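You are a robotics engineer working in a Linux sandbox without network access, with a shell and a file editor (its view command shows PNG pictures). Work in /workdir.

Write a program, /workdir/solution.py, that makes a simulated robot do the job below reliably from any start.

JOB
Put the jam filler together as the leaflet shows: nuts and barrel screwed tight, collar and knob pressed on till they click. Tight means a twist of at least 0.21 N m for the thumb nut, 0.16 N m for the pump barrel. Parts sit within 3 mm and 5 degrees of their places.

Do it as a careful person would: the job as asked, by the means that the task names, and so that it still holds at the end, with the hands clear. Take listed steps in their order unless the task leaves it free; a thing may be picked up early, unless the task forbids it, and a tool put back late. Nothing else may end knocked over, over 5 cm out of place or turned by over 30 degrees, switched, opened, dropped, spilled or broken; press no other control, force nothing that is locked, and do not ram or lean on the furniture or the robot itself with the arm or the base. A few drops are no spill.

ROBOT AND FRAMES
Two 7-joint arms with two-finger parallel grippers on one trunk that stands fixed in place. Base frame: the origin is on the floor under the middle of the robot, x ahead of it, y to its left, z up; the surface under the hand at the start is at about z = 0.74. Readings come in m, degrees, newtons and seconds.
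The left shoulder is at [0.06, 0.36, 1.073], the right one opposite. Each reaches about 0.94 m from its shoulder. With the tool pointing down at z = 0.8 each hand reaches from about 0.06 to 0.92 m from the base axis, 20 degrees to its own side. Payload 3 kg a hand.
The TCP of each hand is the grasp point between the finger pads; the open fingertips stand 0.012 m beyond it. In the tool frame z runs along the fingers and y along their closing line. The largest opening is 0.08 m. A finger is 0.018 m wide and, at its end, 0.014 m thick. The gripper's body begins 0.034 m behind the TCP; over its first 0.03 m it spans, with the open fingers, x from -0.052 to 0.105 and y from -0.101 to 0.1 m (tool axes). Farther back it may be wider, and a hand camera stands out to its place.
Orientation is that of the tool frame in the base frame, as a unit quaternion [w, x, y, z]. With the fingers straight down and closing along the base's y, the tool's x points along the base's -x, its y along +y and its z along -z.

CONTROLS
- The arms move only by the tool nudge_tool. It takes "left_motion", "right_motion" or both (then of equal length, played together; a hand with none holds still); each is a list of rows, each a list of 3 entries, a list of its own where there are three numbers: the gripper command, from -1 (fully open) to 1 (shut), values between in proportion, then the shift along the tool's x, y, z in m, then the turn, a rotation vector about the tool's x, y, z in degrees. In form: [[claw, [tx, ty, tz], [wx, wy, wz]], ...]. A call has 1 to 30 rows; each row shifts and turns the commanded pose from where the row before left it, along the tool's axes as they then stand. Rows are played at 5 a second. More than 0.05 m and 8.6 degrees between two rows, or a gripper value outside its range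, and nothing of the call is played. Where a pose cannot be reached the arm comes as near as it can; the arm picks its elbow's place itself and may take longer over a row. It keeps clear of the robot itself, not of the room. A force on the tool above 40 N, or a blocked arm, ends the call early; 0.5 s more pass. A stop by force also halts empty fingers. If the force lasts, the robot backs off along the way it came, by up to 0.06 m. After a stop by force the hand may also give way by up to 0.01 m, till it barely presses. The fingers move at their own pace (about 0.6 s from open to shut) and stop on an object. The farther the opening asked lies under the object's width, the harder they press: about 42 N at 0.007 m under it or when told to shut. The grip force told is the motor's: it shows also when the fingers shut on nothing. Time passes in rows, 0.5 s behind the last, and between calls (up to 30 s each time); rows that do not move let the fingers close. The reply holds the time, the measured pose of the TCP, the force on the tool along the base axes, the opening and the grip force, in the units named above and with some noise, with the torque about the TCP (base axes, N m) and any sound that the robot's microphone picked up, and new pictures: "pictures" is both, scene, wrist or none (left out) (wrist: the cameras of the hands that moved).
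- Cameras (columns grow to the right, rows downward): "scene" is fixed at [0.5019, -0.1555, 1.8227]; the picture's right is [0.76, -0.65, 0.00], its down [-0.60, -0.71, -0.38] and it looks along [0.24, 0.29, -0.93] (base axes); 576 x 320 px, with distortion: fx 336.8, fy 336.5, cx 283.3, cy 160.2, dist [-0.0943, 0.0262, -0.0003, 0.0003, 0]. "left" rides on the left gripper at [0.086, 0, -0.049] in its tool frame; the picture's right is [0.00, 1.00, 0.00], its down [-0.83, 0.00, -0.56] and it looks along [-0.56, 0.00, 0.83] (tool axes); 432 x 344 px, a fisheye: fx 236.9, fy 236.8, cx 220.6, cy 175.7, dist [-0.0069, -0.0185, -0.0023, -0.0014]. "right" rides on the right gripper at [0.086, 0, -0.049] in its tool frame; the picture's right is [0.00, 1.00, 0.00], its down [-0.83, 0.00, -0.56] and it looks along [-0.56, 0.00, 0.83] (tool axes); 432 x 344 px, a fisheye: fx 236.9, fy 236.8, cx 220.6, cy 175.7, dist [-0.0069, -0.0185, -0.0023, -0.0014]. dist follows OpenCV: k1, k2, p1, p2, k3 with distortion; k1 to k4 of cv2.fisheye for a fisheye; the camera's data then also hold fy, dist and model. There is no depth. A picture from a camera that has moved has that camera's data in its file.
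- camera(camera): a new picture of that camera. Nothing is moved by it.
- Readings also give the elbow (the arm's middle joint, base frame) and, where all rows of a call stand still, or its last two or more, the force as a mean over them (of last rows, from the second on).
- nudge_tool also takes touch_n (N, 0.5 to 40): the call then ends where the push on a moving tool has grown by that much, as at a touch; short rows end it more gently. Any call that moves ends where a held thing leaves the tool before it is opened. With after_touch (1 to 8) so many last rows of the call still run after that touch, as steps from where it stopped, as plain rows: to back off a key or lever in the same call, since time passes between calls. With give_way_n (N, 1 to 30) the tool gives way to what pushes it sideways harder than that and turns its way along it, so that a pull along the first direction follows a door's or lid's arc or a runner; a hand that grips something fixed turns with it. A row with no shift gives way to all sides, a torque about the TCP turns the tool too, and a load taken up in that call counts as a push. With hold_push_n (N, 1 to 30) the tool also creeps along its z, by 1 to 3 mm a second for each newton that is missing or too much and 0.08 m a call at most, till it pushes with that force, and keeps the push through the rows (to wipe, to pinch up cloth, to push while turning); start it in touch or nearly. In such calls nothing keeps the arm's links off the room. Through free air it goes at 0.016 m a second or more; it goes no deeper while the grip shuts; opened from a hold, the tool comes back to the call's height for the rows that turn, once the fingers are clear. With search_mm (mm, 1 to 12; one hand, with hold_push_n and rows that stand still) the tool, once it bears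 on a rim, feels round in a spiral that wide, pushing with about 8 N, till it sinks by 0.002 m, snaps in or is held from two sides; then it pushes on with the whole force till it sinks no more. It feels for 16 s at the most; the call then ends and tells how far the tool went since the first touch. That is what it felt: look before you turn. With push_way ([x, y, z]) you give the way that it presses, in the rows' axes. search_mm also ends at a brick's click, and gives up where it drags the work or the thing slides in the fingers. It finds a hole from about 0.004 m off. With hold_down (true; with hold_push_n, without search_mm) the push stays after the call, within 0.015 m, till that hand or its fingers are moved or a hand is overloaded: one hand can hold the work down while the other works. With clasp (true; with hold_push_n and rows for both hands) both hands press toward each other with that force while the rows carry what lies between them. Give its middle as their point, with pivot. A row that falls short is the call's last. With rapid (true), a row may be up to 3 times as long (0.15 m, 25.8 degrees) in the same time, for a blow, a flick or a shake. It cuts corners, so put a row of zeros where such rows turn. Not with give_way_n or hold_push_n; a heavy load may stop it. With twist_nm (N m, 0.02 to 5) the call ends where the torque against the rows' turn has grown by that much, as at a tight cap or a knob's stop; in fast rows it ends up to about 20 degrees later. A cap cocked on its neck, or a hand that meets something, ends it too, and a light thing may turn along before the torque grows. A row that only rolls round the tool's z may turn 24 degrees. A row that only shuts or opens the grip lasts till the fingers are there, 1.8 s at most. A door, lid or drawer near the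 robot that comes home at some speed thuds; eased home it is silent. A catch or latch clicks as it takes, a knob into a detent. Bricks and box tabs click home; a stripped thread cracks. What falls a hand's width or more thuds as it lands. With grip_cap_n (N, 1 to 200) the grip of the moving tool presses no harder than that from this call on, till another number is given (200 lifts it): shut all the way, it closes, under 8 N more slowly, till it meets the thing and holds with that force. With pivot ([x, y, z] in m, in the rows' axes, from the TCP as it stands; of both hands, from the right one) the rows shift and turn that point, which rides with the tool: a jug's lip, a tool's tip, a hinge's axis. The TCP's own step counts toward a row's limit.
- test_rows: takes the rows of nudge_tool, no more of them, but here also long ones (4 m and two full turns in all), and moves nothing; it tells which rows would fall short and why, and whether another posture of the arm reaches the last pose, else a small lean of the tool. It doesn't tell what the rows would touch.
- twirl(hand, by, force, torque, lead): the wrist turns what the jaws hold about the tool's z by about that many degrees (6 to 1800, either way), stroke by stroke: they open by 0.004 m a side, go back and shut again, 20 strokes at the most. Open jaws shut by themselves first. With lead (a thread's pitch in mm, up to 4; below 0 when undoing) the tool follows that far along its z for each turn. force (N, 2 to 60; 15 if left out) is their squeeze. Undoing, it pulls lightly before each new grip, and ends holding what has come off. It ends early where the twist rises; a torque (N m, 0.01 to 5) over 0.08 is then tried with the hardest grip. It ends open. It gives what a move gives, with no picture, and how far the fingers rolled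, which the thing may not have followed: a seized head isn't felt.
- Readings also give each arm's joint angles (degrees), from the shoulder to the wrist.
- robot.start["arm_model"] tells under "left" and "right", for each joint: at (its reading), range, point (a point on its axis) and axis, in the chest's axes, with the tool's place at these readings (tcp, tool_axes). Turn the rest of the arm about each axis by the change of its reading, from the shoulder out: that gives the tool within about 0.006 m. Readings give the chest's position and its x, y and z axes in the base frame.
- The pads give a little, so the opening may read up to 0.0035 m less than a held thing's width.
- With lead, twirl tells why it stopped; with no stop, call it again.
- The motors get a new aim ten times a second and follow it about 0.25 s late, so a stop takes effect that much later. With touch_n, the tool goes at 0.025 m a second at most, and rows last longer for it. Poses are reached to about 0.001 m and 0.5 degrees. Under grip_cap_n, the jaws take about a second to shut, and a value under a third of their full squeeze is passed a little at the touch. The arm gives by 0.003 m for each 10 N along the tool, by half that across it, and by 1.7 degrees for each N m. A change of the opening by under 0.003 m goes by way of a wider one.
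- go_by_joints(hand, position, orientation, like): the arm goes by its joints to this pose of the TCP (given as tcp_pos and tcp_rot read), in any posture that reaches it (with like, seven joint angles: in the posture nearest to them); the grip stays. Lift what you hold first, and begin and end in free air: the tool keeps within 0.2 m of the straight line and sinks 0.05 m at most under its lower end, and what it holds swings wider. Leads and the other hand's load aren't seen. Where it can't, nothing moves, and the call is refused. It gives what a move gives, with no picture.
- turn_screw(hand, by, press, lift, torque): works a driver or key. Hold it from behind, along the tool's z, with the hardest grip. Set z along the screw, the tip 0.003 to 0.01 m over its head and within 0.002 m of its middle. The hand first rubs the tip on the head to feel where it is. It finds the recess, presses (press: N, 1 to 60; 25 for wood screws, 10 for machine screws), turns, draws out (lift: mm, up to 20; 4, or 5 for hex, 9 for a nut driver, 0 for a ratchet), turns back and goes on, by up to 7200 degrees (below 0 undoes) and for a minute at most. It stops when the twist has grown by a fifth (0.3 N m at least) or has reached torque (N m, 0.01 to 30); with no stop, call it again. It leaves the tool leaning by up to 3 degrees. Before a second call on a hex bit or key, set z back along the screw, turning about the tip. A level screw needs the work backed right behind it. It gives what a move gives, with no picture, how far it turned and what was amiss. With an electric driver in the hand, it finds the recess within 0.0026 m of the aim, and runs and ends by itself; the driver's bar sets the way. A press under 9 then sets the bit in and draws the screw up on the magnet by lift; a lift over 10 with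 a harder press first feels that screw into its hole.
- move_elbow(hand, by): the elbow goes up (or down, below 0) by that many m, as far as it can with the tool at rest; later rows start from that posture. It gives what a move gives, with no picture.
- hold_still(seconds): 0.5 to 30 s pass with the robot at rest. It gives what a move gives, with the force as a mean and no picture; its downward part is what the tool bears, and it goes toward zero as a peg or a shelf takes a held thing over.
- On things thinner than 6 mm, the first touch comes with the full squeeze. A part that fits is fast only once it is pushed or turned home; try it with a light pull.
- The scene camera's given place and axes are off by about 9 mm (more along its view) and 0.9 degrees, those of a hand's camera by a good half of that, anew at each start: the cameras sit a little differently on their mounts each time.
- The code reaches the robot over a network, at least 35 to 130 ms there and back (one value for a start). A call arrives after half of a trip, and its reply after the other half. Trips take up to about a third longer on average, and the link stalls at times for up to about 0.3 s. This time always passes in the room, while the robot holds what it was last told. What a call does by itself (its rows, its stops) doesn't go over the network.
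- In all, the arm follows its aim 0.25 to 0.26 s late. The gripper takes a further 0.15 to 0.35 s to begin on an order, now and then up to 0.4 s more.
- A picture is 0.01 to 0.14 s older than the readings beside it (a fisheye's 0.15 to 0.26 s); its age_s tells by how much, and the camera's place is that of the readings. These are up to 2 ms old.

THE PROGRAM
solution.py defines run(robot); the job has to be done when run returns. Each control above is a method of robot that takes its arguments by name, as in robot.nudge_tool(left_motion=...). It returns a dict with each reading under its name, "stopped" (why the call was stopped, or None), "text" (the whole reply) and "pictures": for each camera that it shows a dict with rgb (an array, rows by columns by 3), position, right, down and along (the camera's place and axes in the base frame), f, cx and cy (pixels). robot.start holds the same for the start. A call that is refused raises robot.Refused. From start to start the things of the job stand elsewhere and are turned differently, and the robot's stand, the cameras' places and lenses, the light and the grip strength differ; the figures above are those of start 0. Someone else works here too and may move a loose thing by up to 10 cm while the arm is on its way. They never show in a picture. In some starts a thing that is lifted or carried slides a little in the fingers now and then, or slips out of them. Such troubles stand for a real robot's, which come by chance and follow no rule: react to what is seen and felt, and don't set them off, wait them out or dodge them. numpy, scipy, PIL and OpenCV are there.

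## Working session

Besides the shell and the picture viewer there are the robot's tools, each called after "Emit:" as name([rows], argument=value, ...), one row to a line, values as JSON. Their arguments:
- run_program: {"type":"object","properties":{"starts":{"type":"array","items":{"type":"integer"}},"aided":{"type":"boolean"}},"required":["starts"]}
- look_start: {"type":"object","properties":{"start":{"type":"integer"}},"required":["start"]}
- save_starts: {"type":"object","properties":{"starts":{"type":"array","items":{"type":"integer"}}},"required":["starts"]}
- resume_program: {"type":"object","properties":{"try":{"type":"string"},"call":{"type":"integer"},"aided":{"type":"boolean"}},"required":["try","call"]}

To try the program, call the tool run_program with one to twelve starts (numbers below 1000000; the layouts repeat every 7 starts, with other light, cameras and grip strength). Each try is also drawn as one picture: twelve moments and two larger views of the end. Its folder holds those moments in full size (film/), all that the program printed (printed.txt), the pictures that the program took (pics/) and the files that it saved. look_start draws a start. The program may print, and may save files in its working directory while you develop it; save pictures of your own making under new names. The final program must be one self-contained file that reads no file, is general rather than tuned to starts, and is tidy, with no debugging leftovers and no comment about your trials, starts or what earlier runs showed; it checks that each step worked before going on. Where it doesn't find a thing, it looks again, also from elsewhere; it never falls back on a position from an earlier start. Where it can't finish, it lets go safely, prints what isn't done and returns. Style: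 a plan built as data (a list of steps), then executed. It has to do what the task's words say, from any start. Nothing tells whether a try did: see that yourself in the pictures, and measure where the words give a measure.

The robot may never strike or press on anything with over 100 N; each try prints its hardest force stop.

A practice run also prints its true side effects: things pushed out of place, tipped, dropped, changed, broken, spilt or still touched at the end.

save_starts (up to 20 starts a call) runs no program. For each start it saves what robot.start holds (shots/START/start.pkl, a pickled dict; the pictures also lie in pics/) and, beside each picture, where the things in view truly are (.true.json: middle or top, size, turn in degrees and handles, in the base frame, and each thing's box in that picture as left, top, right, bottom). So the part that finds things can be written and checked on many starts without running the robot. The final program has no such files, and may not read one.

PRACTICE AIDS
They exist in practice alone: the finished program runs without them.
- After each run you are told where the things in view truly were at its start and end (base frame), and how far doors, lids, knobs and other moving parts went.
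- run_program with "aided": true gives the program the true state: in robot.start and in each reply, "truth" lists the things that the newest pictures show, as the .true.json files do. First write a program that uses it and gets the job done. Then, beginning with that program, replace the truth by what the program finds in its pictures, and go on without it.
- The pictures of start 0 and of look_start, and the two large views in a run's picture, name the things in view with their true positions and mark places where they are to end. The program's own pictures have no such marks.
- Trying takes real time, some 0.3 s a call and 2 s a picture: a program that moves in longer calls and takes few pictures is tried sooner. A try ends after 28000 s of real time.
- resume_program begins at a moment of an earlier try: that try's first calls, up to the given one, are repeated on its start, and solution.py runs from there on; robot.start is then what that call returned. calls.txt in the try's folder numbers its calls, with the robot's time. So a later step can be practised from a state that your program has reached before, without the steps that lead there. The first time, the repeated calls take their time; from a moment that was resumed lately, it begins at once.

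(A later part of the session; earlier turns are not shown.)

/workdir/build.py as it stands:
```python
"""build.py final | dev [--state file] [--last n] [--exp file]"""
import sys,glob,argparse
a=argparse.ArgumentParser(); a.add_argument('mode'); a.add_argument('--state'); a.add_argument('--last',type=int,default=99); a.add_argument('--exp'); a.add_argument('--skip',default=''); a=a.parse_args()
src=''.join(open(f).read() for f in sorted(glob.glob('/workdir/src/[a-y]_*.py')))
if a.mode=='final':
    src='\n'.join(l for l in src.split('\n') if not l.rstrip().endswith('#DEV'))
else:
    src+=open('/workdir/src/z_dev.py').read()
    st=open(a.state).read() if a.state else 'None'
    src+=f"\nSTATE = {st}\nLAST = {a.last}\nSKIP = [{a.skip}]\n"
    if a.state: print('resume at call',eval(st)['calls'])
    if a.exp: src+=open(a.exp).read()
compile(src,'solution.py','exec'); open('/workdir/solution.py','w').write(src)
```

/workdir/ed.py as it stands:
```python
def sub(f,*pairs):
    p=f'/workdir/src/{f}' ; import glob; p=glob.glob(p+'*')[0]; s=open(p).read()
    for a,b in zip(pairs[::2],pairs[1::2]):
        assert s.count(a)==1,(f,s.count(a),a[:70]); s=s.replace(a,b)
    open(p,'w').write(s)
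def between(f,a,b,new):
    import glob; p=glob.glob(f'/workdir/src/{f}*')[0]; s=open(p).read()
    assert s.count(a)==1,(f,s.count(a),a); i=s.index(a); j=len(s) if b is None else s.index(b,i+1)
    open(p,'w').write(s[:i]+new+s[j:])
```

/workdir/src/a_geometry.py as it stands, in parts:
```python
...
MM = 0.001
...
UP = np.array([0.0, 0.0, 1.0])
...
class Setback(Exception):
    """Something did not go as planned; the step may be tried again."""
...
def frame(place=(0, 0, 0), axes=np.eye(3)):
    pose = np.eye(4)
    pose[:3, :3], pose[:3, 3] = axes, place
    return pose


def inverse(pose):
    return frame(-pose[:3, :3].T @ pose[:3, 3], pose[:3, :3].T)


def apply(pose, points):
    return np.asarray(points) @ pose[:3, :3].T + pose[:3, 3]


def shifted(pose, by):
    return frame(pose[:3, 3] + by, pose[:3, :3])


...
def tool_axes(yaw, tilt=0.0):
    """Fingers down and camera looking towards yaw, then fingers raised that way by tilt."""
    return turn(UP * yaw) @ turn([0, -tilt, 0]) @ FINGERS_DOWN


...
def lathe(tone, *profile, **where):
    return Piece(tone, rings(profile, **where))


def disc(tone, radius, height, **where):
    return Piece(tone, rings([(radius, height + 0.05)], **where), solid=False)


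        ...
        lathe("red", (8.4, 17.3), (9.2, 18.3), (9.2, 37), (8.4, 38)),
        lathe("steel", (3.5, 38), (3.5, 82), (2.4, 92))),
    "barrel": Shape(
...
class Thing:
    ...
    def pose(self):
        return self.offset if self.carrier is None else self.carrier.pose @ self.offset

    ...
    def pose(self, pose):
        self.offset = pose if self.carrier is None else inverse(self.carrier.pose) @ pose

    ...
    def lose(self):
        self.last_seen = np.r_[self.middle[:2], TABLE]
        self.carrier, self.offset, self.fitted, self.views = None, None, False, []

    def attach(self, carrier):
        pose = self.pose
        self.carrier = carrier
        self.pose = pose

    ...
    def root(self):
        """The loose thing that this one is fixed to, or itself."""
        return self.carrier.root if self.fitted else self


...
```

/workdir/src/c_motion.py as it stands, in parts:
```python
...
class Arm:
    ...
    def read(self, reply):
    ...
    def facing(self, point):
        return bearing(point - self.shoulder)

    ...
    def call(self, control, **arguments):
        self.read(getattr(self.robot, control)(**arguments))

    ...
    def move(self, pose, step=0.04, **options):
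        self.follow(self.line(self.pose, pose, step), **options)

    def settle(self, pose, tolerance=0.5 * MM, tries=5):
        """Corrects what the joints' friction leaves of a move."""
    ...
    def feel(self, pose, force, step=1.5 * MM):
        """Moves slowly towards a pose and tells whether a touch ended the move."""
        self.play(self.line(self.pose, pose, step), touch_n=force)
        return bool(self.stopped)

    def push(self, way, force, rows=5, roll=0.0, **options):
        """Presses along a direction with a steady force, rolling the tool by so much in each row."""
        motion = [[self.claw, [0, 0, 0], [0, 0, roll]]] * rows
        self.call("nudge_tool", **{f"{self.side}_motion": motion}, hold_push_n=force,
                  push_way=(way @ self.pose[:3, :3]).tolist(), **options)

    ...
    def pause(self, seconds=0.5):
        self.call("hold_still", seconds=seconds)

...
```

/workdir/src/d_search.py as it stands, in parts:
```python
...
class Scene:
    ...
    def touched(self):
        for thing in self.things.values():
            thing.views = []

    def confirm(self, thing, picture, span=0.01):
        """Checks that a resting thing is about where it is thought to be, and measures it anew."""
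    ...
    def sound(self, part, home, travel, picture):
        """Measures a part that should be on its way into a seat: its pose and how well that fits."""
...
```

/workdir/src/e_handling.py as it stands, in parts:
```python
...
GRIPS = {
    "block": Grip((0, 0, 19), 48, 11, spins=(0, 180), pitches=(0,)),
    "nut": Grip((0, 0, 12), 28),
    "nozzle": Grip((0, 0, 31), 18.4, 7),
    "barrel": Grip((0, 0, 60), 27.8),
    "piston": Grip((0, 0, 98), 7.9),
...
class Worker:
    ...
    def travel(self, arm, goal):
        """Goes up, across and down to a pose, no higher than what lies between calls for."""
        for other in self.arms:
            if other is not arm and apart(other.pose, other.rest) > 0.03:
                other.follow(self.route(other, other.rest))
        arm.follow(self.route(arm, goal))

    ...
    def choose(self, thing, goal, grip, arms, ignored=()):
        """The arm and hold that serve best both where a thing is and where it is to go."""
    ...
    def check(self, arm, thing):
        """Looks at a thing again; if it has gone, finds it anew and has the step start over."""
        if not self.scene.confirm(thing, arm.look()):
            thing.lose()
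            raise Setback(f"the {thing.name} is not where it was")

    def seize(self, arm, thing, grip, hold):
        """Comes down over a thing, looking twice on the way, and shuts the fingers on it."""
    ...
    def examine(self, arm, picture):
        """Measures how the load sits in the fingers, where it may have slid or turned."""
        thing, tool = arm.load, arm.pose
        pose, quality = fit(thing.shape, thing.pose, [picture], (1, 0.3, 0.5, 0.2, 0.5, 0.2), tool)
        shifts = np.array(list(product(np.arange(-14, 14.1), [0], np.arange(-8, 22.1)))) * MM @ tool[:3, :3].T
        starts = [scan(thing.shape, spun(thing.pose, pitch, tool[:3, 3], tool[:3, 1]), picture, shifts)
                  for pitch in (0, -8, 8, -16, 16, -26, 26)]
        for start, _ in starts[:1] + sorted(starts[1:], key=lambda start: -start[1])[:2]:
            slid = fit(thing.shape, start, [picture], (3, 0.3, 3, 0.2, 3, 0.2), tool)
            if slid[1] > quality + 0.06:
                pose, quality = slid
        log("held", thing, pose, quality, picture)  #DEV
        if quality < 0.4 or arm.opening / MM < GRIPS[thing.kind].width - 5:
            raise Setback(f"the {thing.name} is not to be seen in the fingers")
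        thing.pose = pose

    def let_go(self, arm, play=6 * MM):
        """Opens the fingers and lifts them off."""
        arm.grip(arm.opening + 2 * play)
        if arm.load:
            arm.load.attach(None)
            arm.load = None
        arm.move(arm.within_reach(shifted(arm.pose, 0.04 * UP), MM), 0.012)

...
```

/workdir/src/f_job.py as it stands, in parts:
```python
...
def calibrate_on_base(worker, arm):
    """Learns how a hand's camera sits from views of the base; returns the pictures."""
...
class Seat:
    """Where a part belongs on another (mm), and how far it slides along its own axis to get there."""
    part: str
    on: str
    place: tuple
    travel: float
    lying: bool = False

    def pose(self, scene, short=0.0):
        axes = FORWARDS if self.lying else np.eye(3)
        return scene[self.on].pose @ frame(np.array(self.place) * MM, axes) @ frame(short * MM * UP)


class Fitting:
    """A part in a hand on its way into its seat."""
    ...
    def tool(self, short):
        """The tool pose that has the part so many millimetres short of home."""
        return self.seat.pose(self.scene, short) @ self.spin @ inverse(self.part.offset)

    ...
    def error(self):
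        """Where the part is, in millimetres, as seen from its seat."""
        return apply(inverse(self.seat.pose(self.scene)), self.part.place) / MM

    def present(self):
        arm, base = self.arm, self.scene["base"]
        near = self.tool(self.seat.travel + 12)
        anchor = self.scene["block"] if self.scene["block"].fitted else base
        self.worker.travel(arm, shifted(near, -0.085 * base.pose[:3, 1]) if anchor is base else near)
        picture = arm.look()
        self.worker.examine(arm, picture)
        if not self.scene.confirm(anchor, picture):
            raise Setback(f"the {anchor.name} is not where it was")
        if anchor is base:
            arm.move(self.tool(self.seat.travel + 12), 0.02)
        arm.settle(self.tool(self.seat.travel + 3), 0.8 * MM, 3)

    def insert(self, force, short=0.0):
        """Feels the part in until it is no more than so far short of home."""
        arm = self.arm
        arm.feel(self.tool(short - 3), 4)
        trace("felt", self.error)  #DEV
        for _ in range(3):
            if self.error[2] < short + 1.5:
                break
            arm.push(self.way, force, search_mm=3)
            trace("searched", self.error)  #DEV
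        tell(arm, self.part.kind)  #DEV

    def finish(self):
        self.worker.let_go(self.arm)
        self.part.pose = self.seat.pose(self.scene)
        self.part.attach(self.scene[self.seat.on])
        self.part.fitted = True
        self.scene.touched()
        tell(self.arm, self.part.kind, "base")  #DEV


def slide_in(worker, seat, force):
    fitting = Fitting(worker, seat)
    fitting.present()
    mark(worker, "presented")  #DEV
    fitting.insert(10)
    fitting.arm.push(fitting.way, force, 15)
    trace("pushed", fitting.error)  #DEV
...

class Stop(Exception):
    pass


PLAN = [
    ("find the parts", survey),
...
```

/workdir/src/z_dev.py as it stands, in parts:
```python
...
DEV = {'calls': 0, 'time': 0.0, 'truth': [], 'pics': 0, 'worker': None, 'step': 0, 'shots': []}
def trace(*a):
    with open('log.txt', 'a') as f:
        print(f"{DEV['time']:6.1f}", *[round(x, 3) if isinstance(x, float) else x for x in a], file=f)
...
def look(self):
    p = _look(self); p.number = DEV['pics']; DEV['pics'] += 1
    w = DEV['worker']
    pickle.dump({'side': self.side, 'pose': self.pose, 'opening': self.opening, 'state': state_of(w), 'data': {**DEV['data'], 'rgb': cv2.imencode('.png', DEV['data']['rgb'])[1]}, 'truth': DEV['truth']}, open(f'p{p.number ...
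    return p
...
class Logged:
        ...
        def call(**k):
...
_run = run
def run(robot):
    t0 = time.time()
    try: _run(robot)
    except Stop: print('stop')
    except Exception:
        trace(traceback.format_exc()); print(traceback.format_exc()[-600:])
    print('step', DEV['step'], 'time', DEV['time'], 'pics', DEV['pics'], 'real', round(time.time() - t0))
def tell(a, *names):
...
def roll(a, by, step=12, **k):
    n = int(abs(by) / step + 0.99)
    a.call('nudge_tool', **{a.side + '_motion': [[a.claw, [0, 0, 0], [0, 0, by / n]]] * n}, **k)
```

View /workdir/tmp/a.png

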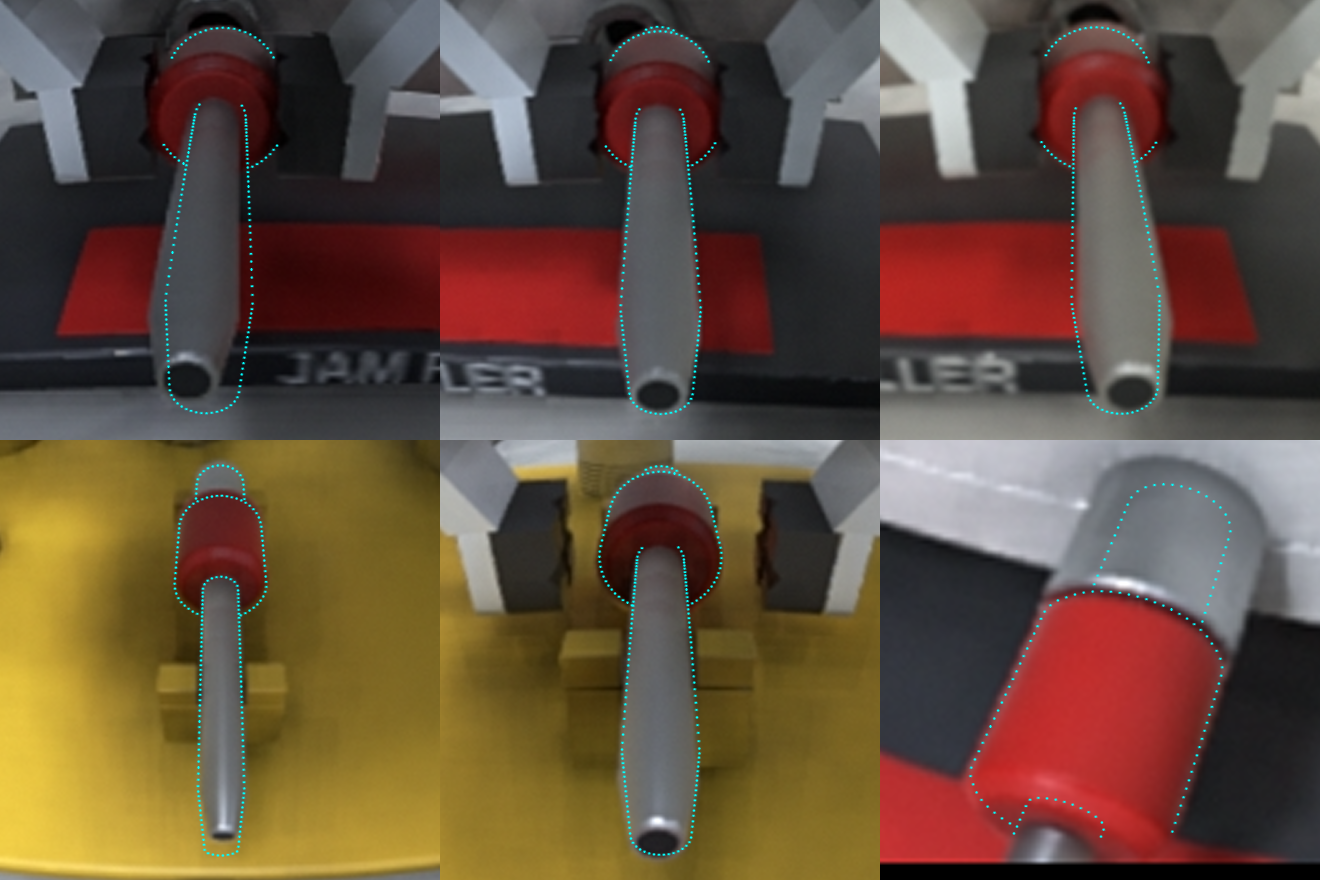

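```bash
cd /workdir && python3 - <<'EOF'
from ed import *
sub('a_','''        lathe("steel", (3.5, 38), (3.5, 82), (2.4, 92))),''','''        lathe("steel", (3.5, 38), (3.5, 82), (2.4, 92)),
        disc("dim", 1.7, 92)),''')
sub('e_','''(1, 0.3, 0.5, 0.2, 0.5, 0.2)''','''(1, 0.3, 0.5, 0.3, 0.5, 0.4)''','''(3, 0.3, 3, 0.2, 3, 0.2)''','''(3, 0.3, 3, 0.3, 3, 0.4)''','quality + 0.06','quality + 0.1')
between('f_','    def present(self):','class Stop(','''    def present(self):
        arm, base = self.arm, self.scene["base"]
        hides_base = self.seat.on == "base"
        self.worker.travel(arm, shifted(self.tool(self.seat.travel + 12), -0.085 * hides_base * base.pose[:3, 1]))
        picture = arm.look()
        self.worker.examine(arm, picture)
        if not self.scene.confirm(base, picture):
            raise Setback("the base is not where it was")
        if hides_base:
            arm.move(self.tool(self.seat.travel + 12), 0.02)
        arm.settle(self.tool(self.seat.travel + 3), 0.8 * MM, 3)

    def insert(self, force):
        """Feels the part in as far as it goes by itself."""
        arm, rest = self.arm, self.seat.rest
        arm.feel(self.tool(rest - 3), 4)
        trace("felt", self.error)  #DEV
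        for _ in range(2):
            if self.error[2] < rest + 1.5:
                break
            arm.push(self.way, force, search_mm=3)
            trace("searched", self.error)  #DEV

    def finish(self):
        short = self.error[2]
        self.worker.let_go(self.arm)
        self.part.pose = self.seat.pose(self.scene, short)
        self.part.attach(self.scene[self.seat.on])
        self.part.fitted = True
        self.scene.touched()


def measure(worker, arm, seat):
    """How many millimetres a part is short of its seat, as the hand's camera sees it."""
    scene, part = worker.scene, worker.scene[seat.part]
    picture = arm.look()
    scene.confirm(scene["base"], picture)
    home = seat.pose(scene)
    if seat.on != "base":
        part.pose, quality = scene.sound(part, home, seat.travel, picture)
    short = apply(inverse(home), part.place)[2] / MM
    trace("short", short)  #DEV
    tell(arm, part.kind)  #DEV
    return short


def put_in(worker, seat, force=0):
    fitting = Fitting(worker, seat)
    fitting.present()
    fitting.insert(8)
    if force:
        tell(fitting.arm, fitting.part.kind)  #DEV
        fitting.arm.push(fitting.way, force, 15)
        trace("pushed", fitting.error)  #DEV
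        tell(fitting.arm, fitting.part.kind)  #DEV
        fitting.arm.push(-fitting.way, 2, 8)
        trace("pulled", fitting.error)  #DEV
        fitting.arm.push(fitting.way, force, 15)
        trace("pushed", fitting.error)  #DEV
    fitting.finish()
    measure(worker, fitting.arm, seat)


def drop_in(worker, seat):
    fitting = Fitting(worker, seat)
    fitting.present()
    fitting.arm.feel(fitting.tool(seat.travel - 6), 2)
    trace("felt", fitting.error)  #DEV
    fitting.finish()
    arm, part = fitting.arm, fitting.part
    part.pose = seat.pose(worker.scene)
    arm = worker.left
    axes = tool_axes(arm.facing(part.place))
    worker.travel(arm, frame(part.place + 0.1 * UP - axes @ arm.CAMERA_PLACE * (1, 1, 0), axes))
    measure(worker, arm, seat)


def tighten(worker, seat, torque, lead):
    part, grip = worker.scene[seat.part], replace(GRIPS[worker.scene[seat.part].kind], pitches=(0,))
    arm, hold = worker.choose(part, part.pose, grip, worker.arms)
    worker.seize(arm, part, grip, hold)
    arm.push(-UP, 4, 8, 11)
    for _ in range(5):
        arm.call("twirl", hand=arm.side, by=1440, force=15, torque=torque, lead=lead)
        if arm.stopped:
            break
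    arm.grip(0)
    arm.pause(1)
    for _ in range(4):
        roll(arm, 1, 0.25)
        arm.pause(1)
        if abs(arm.moment[2]) > torque: break
    worker.let_go(arm)
    worker.scene.touched()
    measure(worker, arm, seat)


''')
sub('f_','''    travel: float
    lying''','''    travel: float
    rest: float = 0
    lying''')
between('f_','PLAN = [','def run(robot)','''BLOCK = Seat("block", "base", (0, 25, 39.2), 50)
LEFT_NUT = Seat("left nut", "block", (-82, 0, 31.8), 18, rest=8.5)
RIGHT_NUT = Seat("right nut", "block", (82, 0, 31.8), 18, rest=8.5)
BARREL = Seat("barrel", "block", (36, 0, 15), 17, rest=5)
COLLAR = Seat("collar", "barrel", (0, 0, 68), 47)
KNOB = Seat("knob", "piston", (0, 0, 100), 12)

PLAN = [
    ("find the parts", survey),
    ("draw the base within reach", draw_base_in),
    ("calibrate the right camera", lambda worker: calibrate_on_base(worker, worker.right)),
    ("draw the block within reach", draw_block_in),
    ("block onto the studs", put_in, BLOCK),
    ("left thumb nut onto its stud", put_in, LEFT_NUT),
    ("left thumb nut tight", tighten, LEFT_NUT, 0.3, 1.25),
    ("right thumb nut onto its stud", put_in, RIGHT_NUT),
    ("right thumb nut tight", tighten, RIGHT_NUT, 0.3, 1.25),
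    ("left nozzle", put_in, Seat("left nozzle", "block", (-45, -24.7, 15.8), 18, lying=True), 6),
    ("right nozzle", put_in, Seat("right nozzle", "block", (45, -24.7, 15.8), 18, lying=True)),
    ("pump barrel into the block", put_in, BARREL),
    ("pump barrel tight", tighten, BARREL, 0.25, 1.5),
    ("piston", put_in, Seat("piston", "barrel", (0, 0, 3), 72), 5),
    ("collar", put_in, COLLAR, 20),
    ("knob", put_in, KNOB, 20),
    ("valve cage", put_in, Seat("cage", "block", (-36, 0, 18), 14), 10),
    ("valve ball", drop_in, Seat("ball", "cage", (0, 0, 5), 36)),
    ("hopper", put_in, Seat("hopper", "block", (-36, 0, 32), 23), 5),
    ("lid", put_in, Seat("lid", "hopper", (0, 0, 92), 8), 3),
]


''')
sub('e_','''        if not self.scene.confirm(thing, arm.look()):
            thing.lose()''','''        if not self.scene.confirm(thing, arm.look()):
            thing.root.lose()''')
sub('c_','''        self.read(getattr(self.robot, control)(**arguments))''','''        self.read(getattr(self.robot, control)(**arguments))''')
EOF
python3 build.py dev --skip 5,6,7,8,10
```

```text
(no output)
```

Emit:
run_program(starts=[4,6,3], aided=true)

```text
start 4: the program ran to its end; ended at 698 s after 348 calls; force stops 0; side effects: none; picture: runs/018_start4/film.png
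truly, at the start (base frame, m): filler base middle [0.77, 0.162, 0.784], turned -68.0 degrees; pump block middle [0.844, 0.432, 0.756], turned -96.0 degrees; jam nozzle middle [0.78, -0.081, 0.762], turned -87.0 degrees; jam nozzle middle [0.783, -0.151, 0.762], turned -87.0 degrees; valve cage middle [0.766, 0.481, 0.758], turned -81.0 degrees; valve ball middle [0.78, -0.241, 0.759], turned -87.0 degrees; jam hopper middle [0.875, -0.232, 0.796], turned -87.0 degrees; hopper lid middle [0.672, 0.455, 0.757], turned -98.0 degrees; piston middle [0.882, -0.071, 0.802], turned -87.0 degrees; thumb nut middle [0.752, 0.335, 0.747], turned -84.0 degrees; thumb nut middle [0.642, 0.338, 0.747], turned -87.0 degrees; pump barrel middle [0.885, -0.136, 0.783], turned -87.0 degrees; barrel collar middle [0.658, -0.038, 0.748], turned -110.0 degrees; pump knob middle [0.648, -0.114, 0.755], turned -119.0 degrees; draining board middle [0.832, -0.164, 0.752], turned -87.0 degrees
truly, at the end (base frame, m): filler base middle [0.677, 0.175, 0.784], turned -74.0 degrees; pump block middle [0.692, 0.179, 0.796], turned -74.0 degrees; jam nozzle middle [0.619, 0.205, 0.794], turned -74.0 degrees; jam nozzle middle [0.783, -0.152, 0.762], turned -88.0 degrees; valve cage middle [0.691, 0.216, 0.812], turned -38.0 degrees; valve ball middle [0.78, -0.241, 0.759], turned -87.0 degrees; jam hopper middle [0.635, -0.231, 0.79], turned -133.0 degrees; hopper lid middle [0.672, 0.455, 0.757], turned -98.0 degrees; piston middle [0.711, 0.147, 0.85], turned -56.0 degrees; thumb nut middle [0.752, 0.335, 0.747], turned -84.0 degrees; thumb nut middle [0.642, 0.338, 0.747], turned -87.0 degrees; pump barrel middle [0.711, 0.147, 0.832], turned -96.0 degrees; barrel collar middle [0.712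, 0.148, 0.869], turned -128.0 degrees; pump knob middle [0.711, 0.147, 0.91], turned -49.0 degrees; jam filler leaflet middle [1.031, 0.37, 0.873], turned -94.0 degrees
valve ball: no hand can take the ball to its place
valve ball: no hand can take the ball to its place
valve ball: no hand can take the ball to its place
valve ball: no hand can take the ball to its place
step 17 time 697.9 pics 74 real 1012

start 6: the program ran to its end; ended at 749 s after 391 calls; force stops 0; side effects: none; picture: runs/018_start6/film.png
truly, at the start (base frame, m): filler base middle [0.761, 0.171, 0.784], turned -66.0 degrees; pump block middle [0.861, 0.43, 0.756], turned -91.0 degrees; jam nozzle middle [0.841, -0.059, 0.762], turned -117.0 degrees; jam nozzle middle [0.809, -0.122, 0.762], turned -117.0 degrees; valve cage middle [0.772, 0.516, 0.758], turned -57.0 degrees; valve ball middle [0.762, -0.199, 0.759], turned -117.0 degrees; jam hopper middle [0.85, -0.237, 0.796], turned -117.0 degrees; hopper lid middle [0.664, 0.432, 0.757], turned -59.0 degrees; piston middle [0.935, -0.101, 0.802], turned -117.0 degrees; thumb nut middle [0.783, 0.364, 0.747], turned -122.0 degrees; thumb nut middle [0.781, 0.441, 0.747], turned -85.0 degrees; pump barrel middle [0.906, -0.159, 0.783], turned -117.0 degrees; barrel collar middle [0.609, 0.0, 0.748], turned -83.0 degrees; pump knob middle [0.622, -0.141, 0.755], turned -71.0 degrees; draining board middle [0.845, -0.157, 0.752], turned -117.0 degrees
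truly, at the end (base frame, m): filler base middle [0.675, 0.174, 0.784], turned -75.0 degrees; pump block middle [0.69, 0.177, 0.796], turned -75.0 degrees; jam nozzle middle [0.617, 0.204, 0.794], turned -75.0 degrees; jam nozzle middle [0.808, -0.122, 0.762], turned -117.0 degrees; valve cage middle [0.688, 0.214, 0.812], turned 1.0 degrees; valve ball middle [0.761, -0.198, 0.759], turned -117.0 degrees; jam hopper middle [0.71, -0.343, 0.79], turned -102.0 degrees; hopper lid middle [0.664, 0.432, 0.757], turned -59.0 degrees; piston middle [0.708, 0.145, 0.85], turned -88.0 degrees; thumb nut middle [0.738, 0.357, 0.747], turned -124.0 degrees; thumb nut middle [0.698, 0.549, 0.747], turned -78.0 degrees; pump barrel middle [0.708, 0.145, 0.832], turned -110.0 degrees; barrel collar middle [0.708, 0.145, 0.869], turned -50.0 degrees; pump knob middle [0.708, 0.145, 0.91], turned -49.0 degrees
collar: the collar is not where it was
valve ball: no hand can take the ball to its place
valve ball: no hand can take the ball to its place
valve ball: no hand can take the ball to its place
valve ball: no hand can take the ball to its place
step 17 time 749.2 pics 83 real 1062

start 3: the program ran to its end; ended at 908 s after 455 calls; force stops 0; side effects: none; picture: runs/018_start3/film.png
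truly, at the start (base frame, m): filler base middle [0.787, 0.187, 0.784], turned -109.0 degrees; pump block middle [0.915, 0.453, 0.756], turned -98.0 degrees; jam nozzle middle [0.758, -0.008, 0.762], turned -91.0 degrees; jam nozzle middle [0.757, -0.078, 0.762], turned -91.0 degrees; valve cage middle [0.799, 0.534, 0.758], turned -86.0 degrees; valve ball middle [0.748, -0.168, 0.759], turned -91.0 degrees; jam hopper middle [0.843, -0.164, 0.796], turned -91.0 degrees; hopper lid middle [0.665, 0.46, 0.757], turned -116.0 degrees; piston middle [0.861, -0.005, 0.802], turned -91.0 degrees; thumb nut middle [0.823, 0.393, 0.747], turned -109.0 degrees; thumb nut middle [0.827, 0.455, 0.747], turned -76.0 degrees; pump barrel middle [0.86, -0.07, 0.783], turned -91.0 degrees; barrel collar middle [0.588, -0.003, 0.748], turned -99.0 degrees; pump knob middle [0.619, -0.108, 0.755], turned -101.0 degrees; draining board middle [0.804, -0.094, 0.752], turned -91.0 degrees
truly, at the end (base frame, m): filler base middle [0.684, 0.185, 0.784], turned -67.0 degrees; pump block middle [0.698, 0.191, 0.796], turned -67.0 degrees; jam nozzle middle [0.623, 0.208, 0.794], turned -68.0 degrees; jam nozzle middle [0.756, -0.078, 0.762], turned -91.0 degrees; valve cage middle [0.692, 0.228, 0.812], turned 11.0 degrees; valve ball middle [0.747, -0.167, 0.759], turned -91.0 degrees; jam hopper middle [0.631, -0.248, 0.79], turned -121.0 degrees; hopper lid middle [0.665, 0.46, 0.757], turned -116.0 degrees; piston middle [0.721, 0.162, 0.85], turned -82.0 degrees; thumb nut middle [0.727, 0.369, 0.747], turned -112.0 degrees; thumb nut middle [0.728, 0.559, 0.747], turned -38.0 degrees; pump barrel middle [0.721, 0.162, 0.832], turned -82.0 degrees; barrel collar middle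 [0.721, 0.162, 0.869], turned -84.0 degrees; pump knob middle [0.721, 0.162, 0.91], turned -83.0 degrees; draining board middle [0.804, -0.093, 0.752], turned -91.0 degrees; jam filler leaflet middle [1.094, 0.285, 0.873], turned -94.0 degrees
collar: the fingers met something on their way to the collar
collar: the left hand did not arrive (out of reach)
knob: the left hand did not arrive (out of reach)
knob: the left hand did not arrive (out of reach)
valve ball: no hand can take the ball to its place
valve ball: no hand can take the ball to its place
valve ball: no hand can take the ball to its place
valve ball: no hand can take the ball to its place
step 17 time 908.0 pics 93 real 1297
```

```bash
cd /workdir; ./lg 18 4 '=====.9' | grep -v 'choose\|held.*q 0.[89]' | sed 's/ yaw [-0-9.]* lean/ lean/; s/tyaw [-0-9.]* //'
```

```text
 214.9 ===== 9 left nozzle
 230.3 confirm left nozzle q 0.76 pic 28 [825.5 -78.8 762. ] lean [ 4.6 -89.9] d [-0.3 0.3 0. ] err [-0.4 -0.2 0. ] ttilt 90
 238.2 held left nozzle q 0.76 pic 29 [635.4 211.2 794.8] lean [ 24.4 -86.7] d [-1. -0.5 -0.2] err [-0.9 -0.3 -0.2] ttilt 91
 245.9 #134 r 17 {touch_n: 4} [636.1 210.2 799.3] y16.2 t10.3 F 0.1 -0.3 -2.1 M -0.01 0.05 0.03 w 17.7 32.2 TOUCH17
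 245.9 felt [0.1325 0.0744 0.7708]
 246.9 TRUE jam nozzle [0.622, 0.206, 0.796] -74.0 91 [0.786, 0.806] [-44.6 -70.1 16. ]
 250.6 #137 r 15 {hp: 6} [636.3 210.5 799.1] y16.2 t10.1 F -5.0 -2.1 -1.2 M -0.02 0.02 -0.01 w 17.7 31.8
 250.6 pushed [-0.1862 0.3107 0.5082]
 251.6 TRUE jam nozzle [0.622, 0.206, 0.796] -74.0 90 [0.786, 0.806] [-44.6 -70.1 16. ]
 253.9 #140 r 8 {hp: 2} [630.6 208.6 798.9] y16.2 t10.3 F 0.5 -0.7 -1.0 M 0.01 0.02 -0.02 w 17.7 32.2
 253.9 pulled [-0.2595 0.0685 6.4979]
 257.4 #141 r 15 {hp: 6} [636.2 210.4 798.8] y16.3 t10.1 F -5.6 -2.5 0.3 M 0.0 0.11 0.03 w 17.7 31.9
 257.4 pushed [-0.4869 0.301 0.6319]
 261.2 sound left nozzle q 0.79 pic 32 [664.6 217.8 796. ] lean [ 24.6 -86.5] d [-0.1 0. 0. ] err [-1.6 -0.8 2.1] ttilt 92
 261.2 short 0.691
 262.9 TRUE jam nozzle [0.622, 0.206, 0.794] -74.0 92 [0.783, 0.806] [-44.6 -70.1 14. ]
 262.9 ===== 11 pump barrel into the block
 264.0 aside hopper [ 0.8738 -0.2319 0.746 ] [ 0.635 -0.2329 0.74 ]
 285.1 #162 r 9 {touch_n: 2} [ 622.9 -186.7 832. ] y14.8 t0.0 F 0.4 -0.1 -3.0 M 0.04 0.03 0.0 w 2.2 31.8 TOUCH9
 292.2 confirm barrel q 0.76 pic 37 [ 885.5 -136.7 746. ] yaw -86.1 d [ 1. -0.4 0. ] err [ 0.5 -0.7 0.5] ttilt 0
 311.1 #179 r 13 {touch_n: 4} [712.2 147. 862.7] y31.6 t19.6 F -0.1 -0.4 -0.1 M -0.04 0.01 0.0 w 27.3 31.5 TOUCH13
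 311.1 felt [0.5404 0.589 3.3445]
 314.7 sound barrel q 0.88 pic 40 [712.6 146.4 798.2] lean [-0.3 -0.3] d [-0. -0. -0.4] err [ 0.4 -0.5 -0.3] ttilt 0
 314.7 short 2.985
 316.4 TRUE pump barrel [0.712, 0.147, 0.836] -96.0 0 [0.799, 0.874] [36. 0.4 56. ]
 316.4 ===== 12 pump barrel tight
 337.6 #197 l 8 {hp: 4} [711.2 147.1 860.8] y-101.8 t0.4 F -0.2 0.9 4.5 M -0.01 0.07 0.01 w 27.3 32.2
 419.7 #198 l twirl {by: 1440, force: 15, torque: 0.25, lead: 1.5} [712. 149.1 858.1] y-147.8 t0.3 F 0.6 0.0 0.7 M 0.01 0.03 0.03 w 42.7 0.1 fingers rolled: 992.0 strokes: 9 stopped: TWIST
 422.4 #200 l hold_still {seconds: 1} [712. 149.1 858.1] y-147.8 t0.3 F 0.5 0.3 0.5 M 0.0 0.0 0.0 w 27.3 32.7
 425.4 #202 l hold_still {seconds: 1} [711.5 149.1 858.1] y-148.3 t0.2 F 0.9 0.0 0.6 M 0.04 -0.02 0.21 w 27.3 31.8
 428.3 #204 l hold_still {seconds: 1} [711.9 149.1 858.1] y-149.1 t0.3 F 1.5 0.2 0.2 M -0.04 -0.02 0.21 w 27.3 32.4
 431.2 #206 l hold_still {seconds: 1} [711.9 149.1 858.1] y-150.2 t0.3 F -0.1 0.6 0.0 M 0.02 0.02 0.44 w 27.3 32.0
 435.1 sound barrel q 0.84 pic 44 [711.3 147.7 794.3] lean [-0.5 0. ] d [ 0. 0. -3.9] err [ 0.3 0.1 -0.2] ttilt 0
 435.1 short -0.894
 436.7 TRUE pump barrel [0.711, 0.148, 0.832] -97.0 0 [0.794, 0.869] [37. 0.2 52. ]
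 436.7 ===== 13 piston
 478.8 felt [-0.7465 1.733 -2.6918]
 479.9 TRUE piston [0.712, 0.149, 0.85] -57.0 0 [0.794, 0.906] [36. 0.4 70. ]
 483.5 #235 r 15 {hp: 5} [712. 149.1 895. ] y45.5 t29.7 F -0.5 -0.2 4.6 M -0.03 0.02 -0.02 w 7.3 31.7
 483.5 pushed [-0.9681 1.9821 -3.2875]
 484.6 TRUE piston [0.712, 0.149, 0.85] -57.0 0 [0.794, 0.906] [36. 0.4 70. ]
 486.8 #238 r 8 {hp: 2} [711.8 148.8 902.2] y45.5 t29.6 F -1.0 0.1 0.2 M 0.02 -0.03 0.04 w 7.3 31.8
 486.8 pulled [-0.6492 1.4954 3.907 ]
 490.4 #239 r 15 {hp: 5} [712.1 149.2 894.9] y45.5 t29.7 F -1.2 -1.7 5.6 M -0.07 0.05 -0.02 w 7.3 31.6
 490.4 pushed [-1.0383 2.1057 -3.3866]
 494.3 sound piston q 0.96 pic 51 [712.1 147.5 791.6] lean [-0.5 0. ] d [-0. -0. -2.3] err [ 0.1 -1.1 -2.4] ttilt 0
 494.3 short -5.721
 496.3 TRUE piston [0.712, 0.149, 0.85] -57.0 0 [0.794, 0.906] [36. 0.4 70. ]
 496.3 ===== 14 collar
 532.5 #263 l 6 {touch_n: 4} [711.7 148.7 877.3] y-14.0 t0.4 F 0.5 -0.3 0.2 M 0.18 -0.04 0.0 w 35.1 31.9 heard: snap TOUCH6
 532.5 felt [ 0.3969 0.0095 -1.4322]
 533.6 TRUE barrel collar [0.712, 0.149, 0.869] -89.0 0 [0.861, 0.877] [36. 0.4 89. ]
 537.2 #266 l 15 {hp: 20} [712.1 148.7 877.3] y-14.1 t0.7 F -3.6 4.1 19.9 M 0.11 0.08 -0.05 w 35.1 32.1
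 537.2 pushed [ 0.5945 0.4267 -1.4284]
 538.3 TRUE barrel collar [0.712, 0.149, 0.869] -89.0 0 [0.861, 0.877] [36. 0.4 89. ]
 540.5 #269 l 8 {hp: 2} [711.4 148.7 877.4] y-14.0 t0.7 F -1.4 -0.9 -2.4 M -0.01 -0.01 0.01 w 35.4 31.5
 540.5 pulled [ 0.3919 -0.3477 -1.3299]
 544.1 #270 l 15 {hp: 20} [712.5 148.6 877.1] y-14.1 t0.8 F -6.1 4.1 21.0 M 0.05 0.14 0.02 w 35.4 31.4
 544.1 pushed [ 0.8301 0.7709 -1.628 ]
 548.4 sound collar q 0.91 pic 58 [711.5 148.6 861.4] lean [0. 0.1] d [-0. -0.2 0.7] err [0.5 0.6 0.3] ttilt 0
 548.4 short -0.947
 550.1 TRUE barrel collar [0.711, 0.148, 0.869] -89.0 0 [0.861, 0.877] [36. 0.4 89. ]
 550.1 ===== 15 knob
 576.2 #291 l 13 {touch_n: 4} [711.5 149.4 920. ] y-13.9 t0.4 F -0.6 -0.4 -1.0 M 0.1 0.0 0.01 w 36.3 31.8 heard: snap TOUCH11
 576.2 felt [-0.0149 0.1099 2.9454]
 593.4 #292 l 5 {hp: 8, search_mm: 3} [708.8 147.8 919.3] y-14.4 t0.2 F 1.7 2.7 7.7 M 0.29 -0.16 0.01 w 36.3 32.2 went: [-0.0027, -0.0009, -0.0001] heard: pop
 593.4 searched [ 0.7095 -2.6821 2.2327]
 610.2 #293 l 5 {hp: 8, search_mm: 3} [706.8 147.4 919.4] y-14.4 t0.3 F 3.4 2.5 8.0 M 0.24 -0.18 0.01 w 36.3 32.4 went: [-0.0022, -0.0006, 0.0]
 610.2 searched [ 0.6332 -4.755 2.3284]
 611.2 TRUE pump knob [0.707, 0.147, 0.91] -50.0 2 [0.894, 0.926] [ 35.9 -3.7 130. ]
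 614.9 #296 l 15 {hp: 20} [707.5 146.6 919.2] y-13.9 t0.3 F 0.7 3.2 22.6 M 0.3 -0.01 0.05 w 36.3 31.8
 614.9 pushed [ 1.5184 -4.2138 2.1229]
 615.9 TRUE pump knob [0.709, 0.147, 0.909] -49.0 1 [0.893, 0.925] [ 36.4 -1.8 129. ]
 618.2 #299 l 8 {hp: 2} [704.4 147.3 924.4] y-13.9 t0.3 F 1.8 3.1 -1.9 M 0.23 -0.12 0.02 w 36.3 32.0
 618.2 pulled [-0.0926 -7.2938 7.3223]
 621.7 #300 l 15 {hp: 20} [707. 146.5 919.3] y-13.9 t0.4 F 1.6 3.1 20.0 M 0.32 -0.05 -0.01 w 36.3 31.9
 621.7 pushed [ 1.4297 -4.7023 2.2218]
 626.0 sound knob q 0.90 pic 65 [711.6 148.1 893.6] lean [ 0.9 -0.5] d [-0. -0.2 -0.2] err [ 0.4 -0.2 -1. ] ttilt 0
 626.0 short 1.982
 627.7 TRUE pump knob [0.711, 0.148, 0.91] -49.0 0 [0.894, 0.925] [ 36. 0.4 130. ]
 627.7 ===== 16 valve cage
 655.1 felt [ 0.094 -0.4192 -1.6725]
 656.1 TRUE valve cage [0.69, 0.216, 0.815] -37.0 1 [0.797, 0.834] [-35.2 -1. 35. ]
 659.8 #325 l 15 {hp: 10} [691.1 216.6 825.6] y60.9 t9.5 F -4.2 3.8 12.0 M -0.05 0.17 -0.05 w 27.0 32.3
 659.8 pushed [ 0.1154 0.0712 -4.3728]
 660.9 TRUE valve cage [0.691, 0.216, 0.813] -38.0 0 [0.794, 0.831] [-34.9 -0. 33. ]
 663.1 #328 l 8 {hp: 2} [690.6 216. 835. ] y60.9 t9.4 F -0.2 0.8 -0.1 M 0.02 -0.02 -0.03 w 27.0 32.6
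 663.1 pulled [ 0.4788 -0.5285 5.0275]
 666.7 #329 l 15 {hp: 10} [691.6 216.4 825.6] y60.7 t9.5 F -4.7 0.6 10.8 M -0.07 0.14 -0.02 w 27.0 32.4
 666.7 pushed [ 0.4491 0.5036 -4.3727]
 671.0 sound cage q 0.87 pic 72 [691.1 216. 793.4] lean [-0. 0.8] d [ 0. -0. -0.5] err [ 0.4 0. -0.5] ttilt 0
 671.0 short -4.873
 672.7 TRUE valve cage [0.691, 0.216, 0.812] -38.0 0 [0.794, 0.831] [-35.8 0.2 32. ]
 672.7 ===== 17 valve ball
 673.8 SETBACK no hand can take the ball to its place
 682.2 SETBACK no hand can take the ball to its place
 689.9 SETBACK no hand can take the ball to its place
 697.9 SETBACK no hand can take the ball to its place
```

```bash
cd /workdir
for s in 6 3; do G='=====|heard|felt|searched|SETB|short|hold_still|twirl|confirm.*q 0.[0-6]|held.*q 0.[0-7]|aside|pulled' W=200 ./lg 18 $s '=====.4' | sed 's/ yaw [-0-9.]* lean/ lean/; s/tyaw [-0-9.]* //' | grep -v 'no hand can'; echo; done
```

```text
 192.1 ===== 4 block onto the studs
 200.3 aside right nut [0.7814 0.4409 0.74 ] [0.697 0.5479 0.74 ]
 256.4 felt [ 0.285 -0.0137 1.3924]
 260.0 short 1.392
 261.4 ===== 9 left nozzle
 289.1 felt [-0.066 0.3709 14.6473]
 292.6 searched [ 0.6487 -0.5564 -1.8421]
 300.6 pulled [ 0.9487 -0.3946 4.9714]
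 308.2 short 0.41
 310.3 ===== 11 pump barrel into the block
 311.5 aside hopper [ 0.852 -0.2382 0.746 ] [ 0.711 -0.3421 0.74 ]
 363.2 felt [-0.4607 0.5003 3.0299]
 366.8 short 2.805
 369.1 ===== 12 pump barrel tight
 464.3 #228 l twirl {by: 1440, force: 15, torque: 0.25, lead: 1.5} [707.1 146. 858.4] y166.8 t0.5 F 1.3 -0.2 0.4 M -0.02 0.01 0.02 w 43.3 0.0 fingers rolled: 1010.0 strokes: 8 stopped: TWIST
 467.5 #230 l hold_still {seconds: 1} [707.1 146. 858.5] y166.8 t0.5 F -0.2 0.2 -0.9 M -0.05 -0.01 0.01 w 27.8 30.1
 470.4 #232 l hold_still {seconds: 1} [707.3 146. 858.5] y166.1 t0.5 F -0.4 -0.2 2.5 M -0.03 -0.01 0.15 w 27.8 30.0
 473.3 #234 l hold_still {seconds: 1} [706.8 145.9 858.5] y165.5 t0.5 F -1.0 -0.8 0.1 M -0.04 0.03 0.36 w 27.8 30.2
 477.4 short -1.09
 479.0 ===== 13 piston
 509.3 felt [-1.5989 0.446 70.7282]
 516.3 searched [-1.1683 0.8777 -3.3842]
 524.3 pulled [-1.6032 1.0029 4.6154]
 532.2 short -4.119
 534.2 ===== 14 collar
 547.9 confirm collar q 0.03 pic 59 [608.3 1.6 740. ] yaw 8.9 d [-0.9 0.5 0. ] err [24.3 87.6 -0. ] ttilt 0
 547.9 SETBACK the collar is not where it was
 590.8 #304 l 5 {touch_n: 4} [708.9 145.6 877.3] y-14.8 t0.2 F -0.5 -0.4 -0.2 M -0.06 -0.06 0.0 w 36.5 31.0 heard: snap TOUCH5
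 590.8 felt [-0.343 0.3983 -1.4935]
 598.8 pulled [-0.0857 -0.426 -1.0941]
 606.8 short -1.419
 608.6 ===== 15 knob
 637.1 #334 l 12 {touch_n: 4} [708. 146.1 920.2] y-15.2 t0.9 F -0.8 0.8 0.4 M 0.08 0.02 -0.03 w 36.4 30.3 heard: snap TOUCH12
 637.1 felt [ 1.0807 -0.4993 0.775 ]
 645.1 pulled [ 0.8875 -0.4132 8.4815]
 653.1 short 1.325
 654.6 ===== 16 valve cage
 681.8 felt [-0.4956 -0.5275 12.0653]
 699.9 searched [ 0.1804 -1.6304 -4.45 ]
 707.9 pulled [-0.1692 -1.7163 -0.6496]
 715.8 short -5.589
 717.9 ===== 17 valve ball

 205.9 ===== 4 block onto the studs
 239.8 felt [ 0.2241 -0.5424 36.6307]
 260.6 searched [ 0.1558 -1.3271 -0.0687]
 265.5 short -0.069
 267.0 ===== 9 left nozzle
 295.2 felt [ 0.0025 -0.739 15.3303]
 314.2 searched [ 1.1616 -1.203 -1.5876]
 322.4 pulled [ 1.6581 -1.6557 1.5096]
 330.3 confirm base q 0.65 pic 35 [684.4 185.4 740. ] yaw -66.4 d [ 1. -0. 0.] err [0.4 0.4 1.8] ttilt 0
 330.3 short 0.148
 332.2 ===== 11 pump barrel into the block
 333.4 aside hopper [ 0.8418 -0.1647 0.746 ] [ 0.631 -0.2507 0.74 ]
 384.7 felt [-1.6891 0.9054 4.2759]
 388.7 short 4.15
 390.5 ===== 12 pump barrel tight
 476.0 #211 l twirl {by: 1440, force: 15, torque: 0.25, lead: 1.5} [720.3 162.9 857.8] y129.9 t0.3 F 0.0 -0.2 1.1 M -0.05 -0.01 0.0 w 43.6 0.0 fingers rolled: 1020.0 strokes: 7
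 498.4 #212 l twirl {by: 1440, force: 15, torque: 0.25, lead: 1.5} [720.3 163.8 858.1] y-69.1 t0.3 F 0.6 0.0 -0.4 M -0.03 -0.01 0.02 w 43.2 0.1 fingers rolled: 17.0 strokes: 2 stopped: TWIST
 502.2 #214 l hold_still {seconds: 1} [720.2 163.7 858.1] y-69.0 t0.1 F -0.4 0.3 0.6 M 0.01 0.01 0.0 w 26.9 26.9
 505.1 #216 l hold_still {seconds: 1} [720.9 163.4 857.9] y-69.6 t0.2 F 0.4 0.3 -0.3 M -0.08 0.03 0.15 w 26.9 26.9
 508.1 #218 l hold_still {seconds: 1} [721. 163.4 857.9] y-70.6 t0.2 F 0.6 -0.1 -0.9 M -0.02 0.04 0.46 w 26.9 27.3
 511.9 short -1.1
 513.6 ===== 13 piston
 551.6 felt [-0.6299 1.8344 -2.0346]
 559.9 pulled [-0.7581 1.3674 6.4703]
 567.7 short 0.034
 569.7 ===== 14 collar
 586.9 SETBACK the fingers met something on their way to the collar
 620.5 #281 l 6 {touch_n: 4} [721.7 161.7 877.1] y-21.8 t9.8 F 0.5 -0.7 0.2 M -0.04 0.0 -0.03 w 36.2 26.5 heard: snap TOUCH6
 620.5 felt [0.5842 0.1405 0.1338]
 628.8 pulled [ 0.6475 -0.1788 -0.6643]
 636.4 SETBACK the left hand did not arrive (out of reach)
 659.8 held collar q 0.77 pic 64 [721. 162. 921.4] lean [0.1 0.2] d [-0.2 0.2 1.7] err [-0. -0. -0.7] ttilt 1
 670.0 felt [0.4538 0.5648 7.2298]
 672.5 #311 l 5 {hp: 8, search_mm: 3} [722.1 159.6 874.7] y-81.2 t49.7 F 0.6 1.1 -0.8 M -0.03 0.01 -0.04 w 36.5 27.3 went: [-0.0008, 0.0003, -0.0063] heard: snap SANK
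 672.5 searched [0.2931 0.6337 0.3101]
 680.8 pulled [-0.2497 0.8474 0.8058]
 688.5 short 0.048
 690.3 ===== 15 knob
 717.0 felt [ 0.2105 -1.8346 -1.1449]
 721.8 #341 l 15 {hp: 20} [722.4 161.2 918.6] y-22.0 t0.5 F -1.1 2.4 19.3 M 0.08 0.01 0.02 w 36.6 26.2 heard: snap
 725.3 pulled [ 0.08 -0.8599 5.9499]
 732.4 SETBACK the left hand did not arrive (out of reach)
 760.6 felt [-0.9362 -0.2537 -2.1654]
 768.9 pulled [-0.7925 0.0799 7.4324]
 776.4 SETBACK the left hand did not arrive (out of reach)
 804.5 felt [ 0.1666 0.7636 -2.1611]
 812.8 pulled [0.5603 1.1516 6.9365]
 820.6 short -2.652
 822.3 ===== 16 valve cage
 850.8 felt [ 0.7228 -0.2917 13.3575]
 857.3 searched [-1.0767 -1.5648 -3.2404]
 865.6 pulled [-1.0505 -1.4099 5.4608]
 873.4 short -4.066
 875.1 ===== 17 valve ball
```

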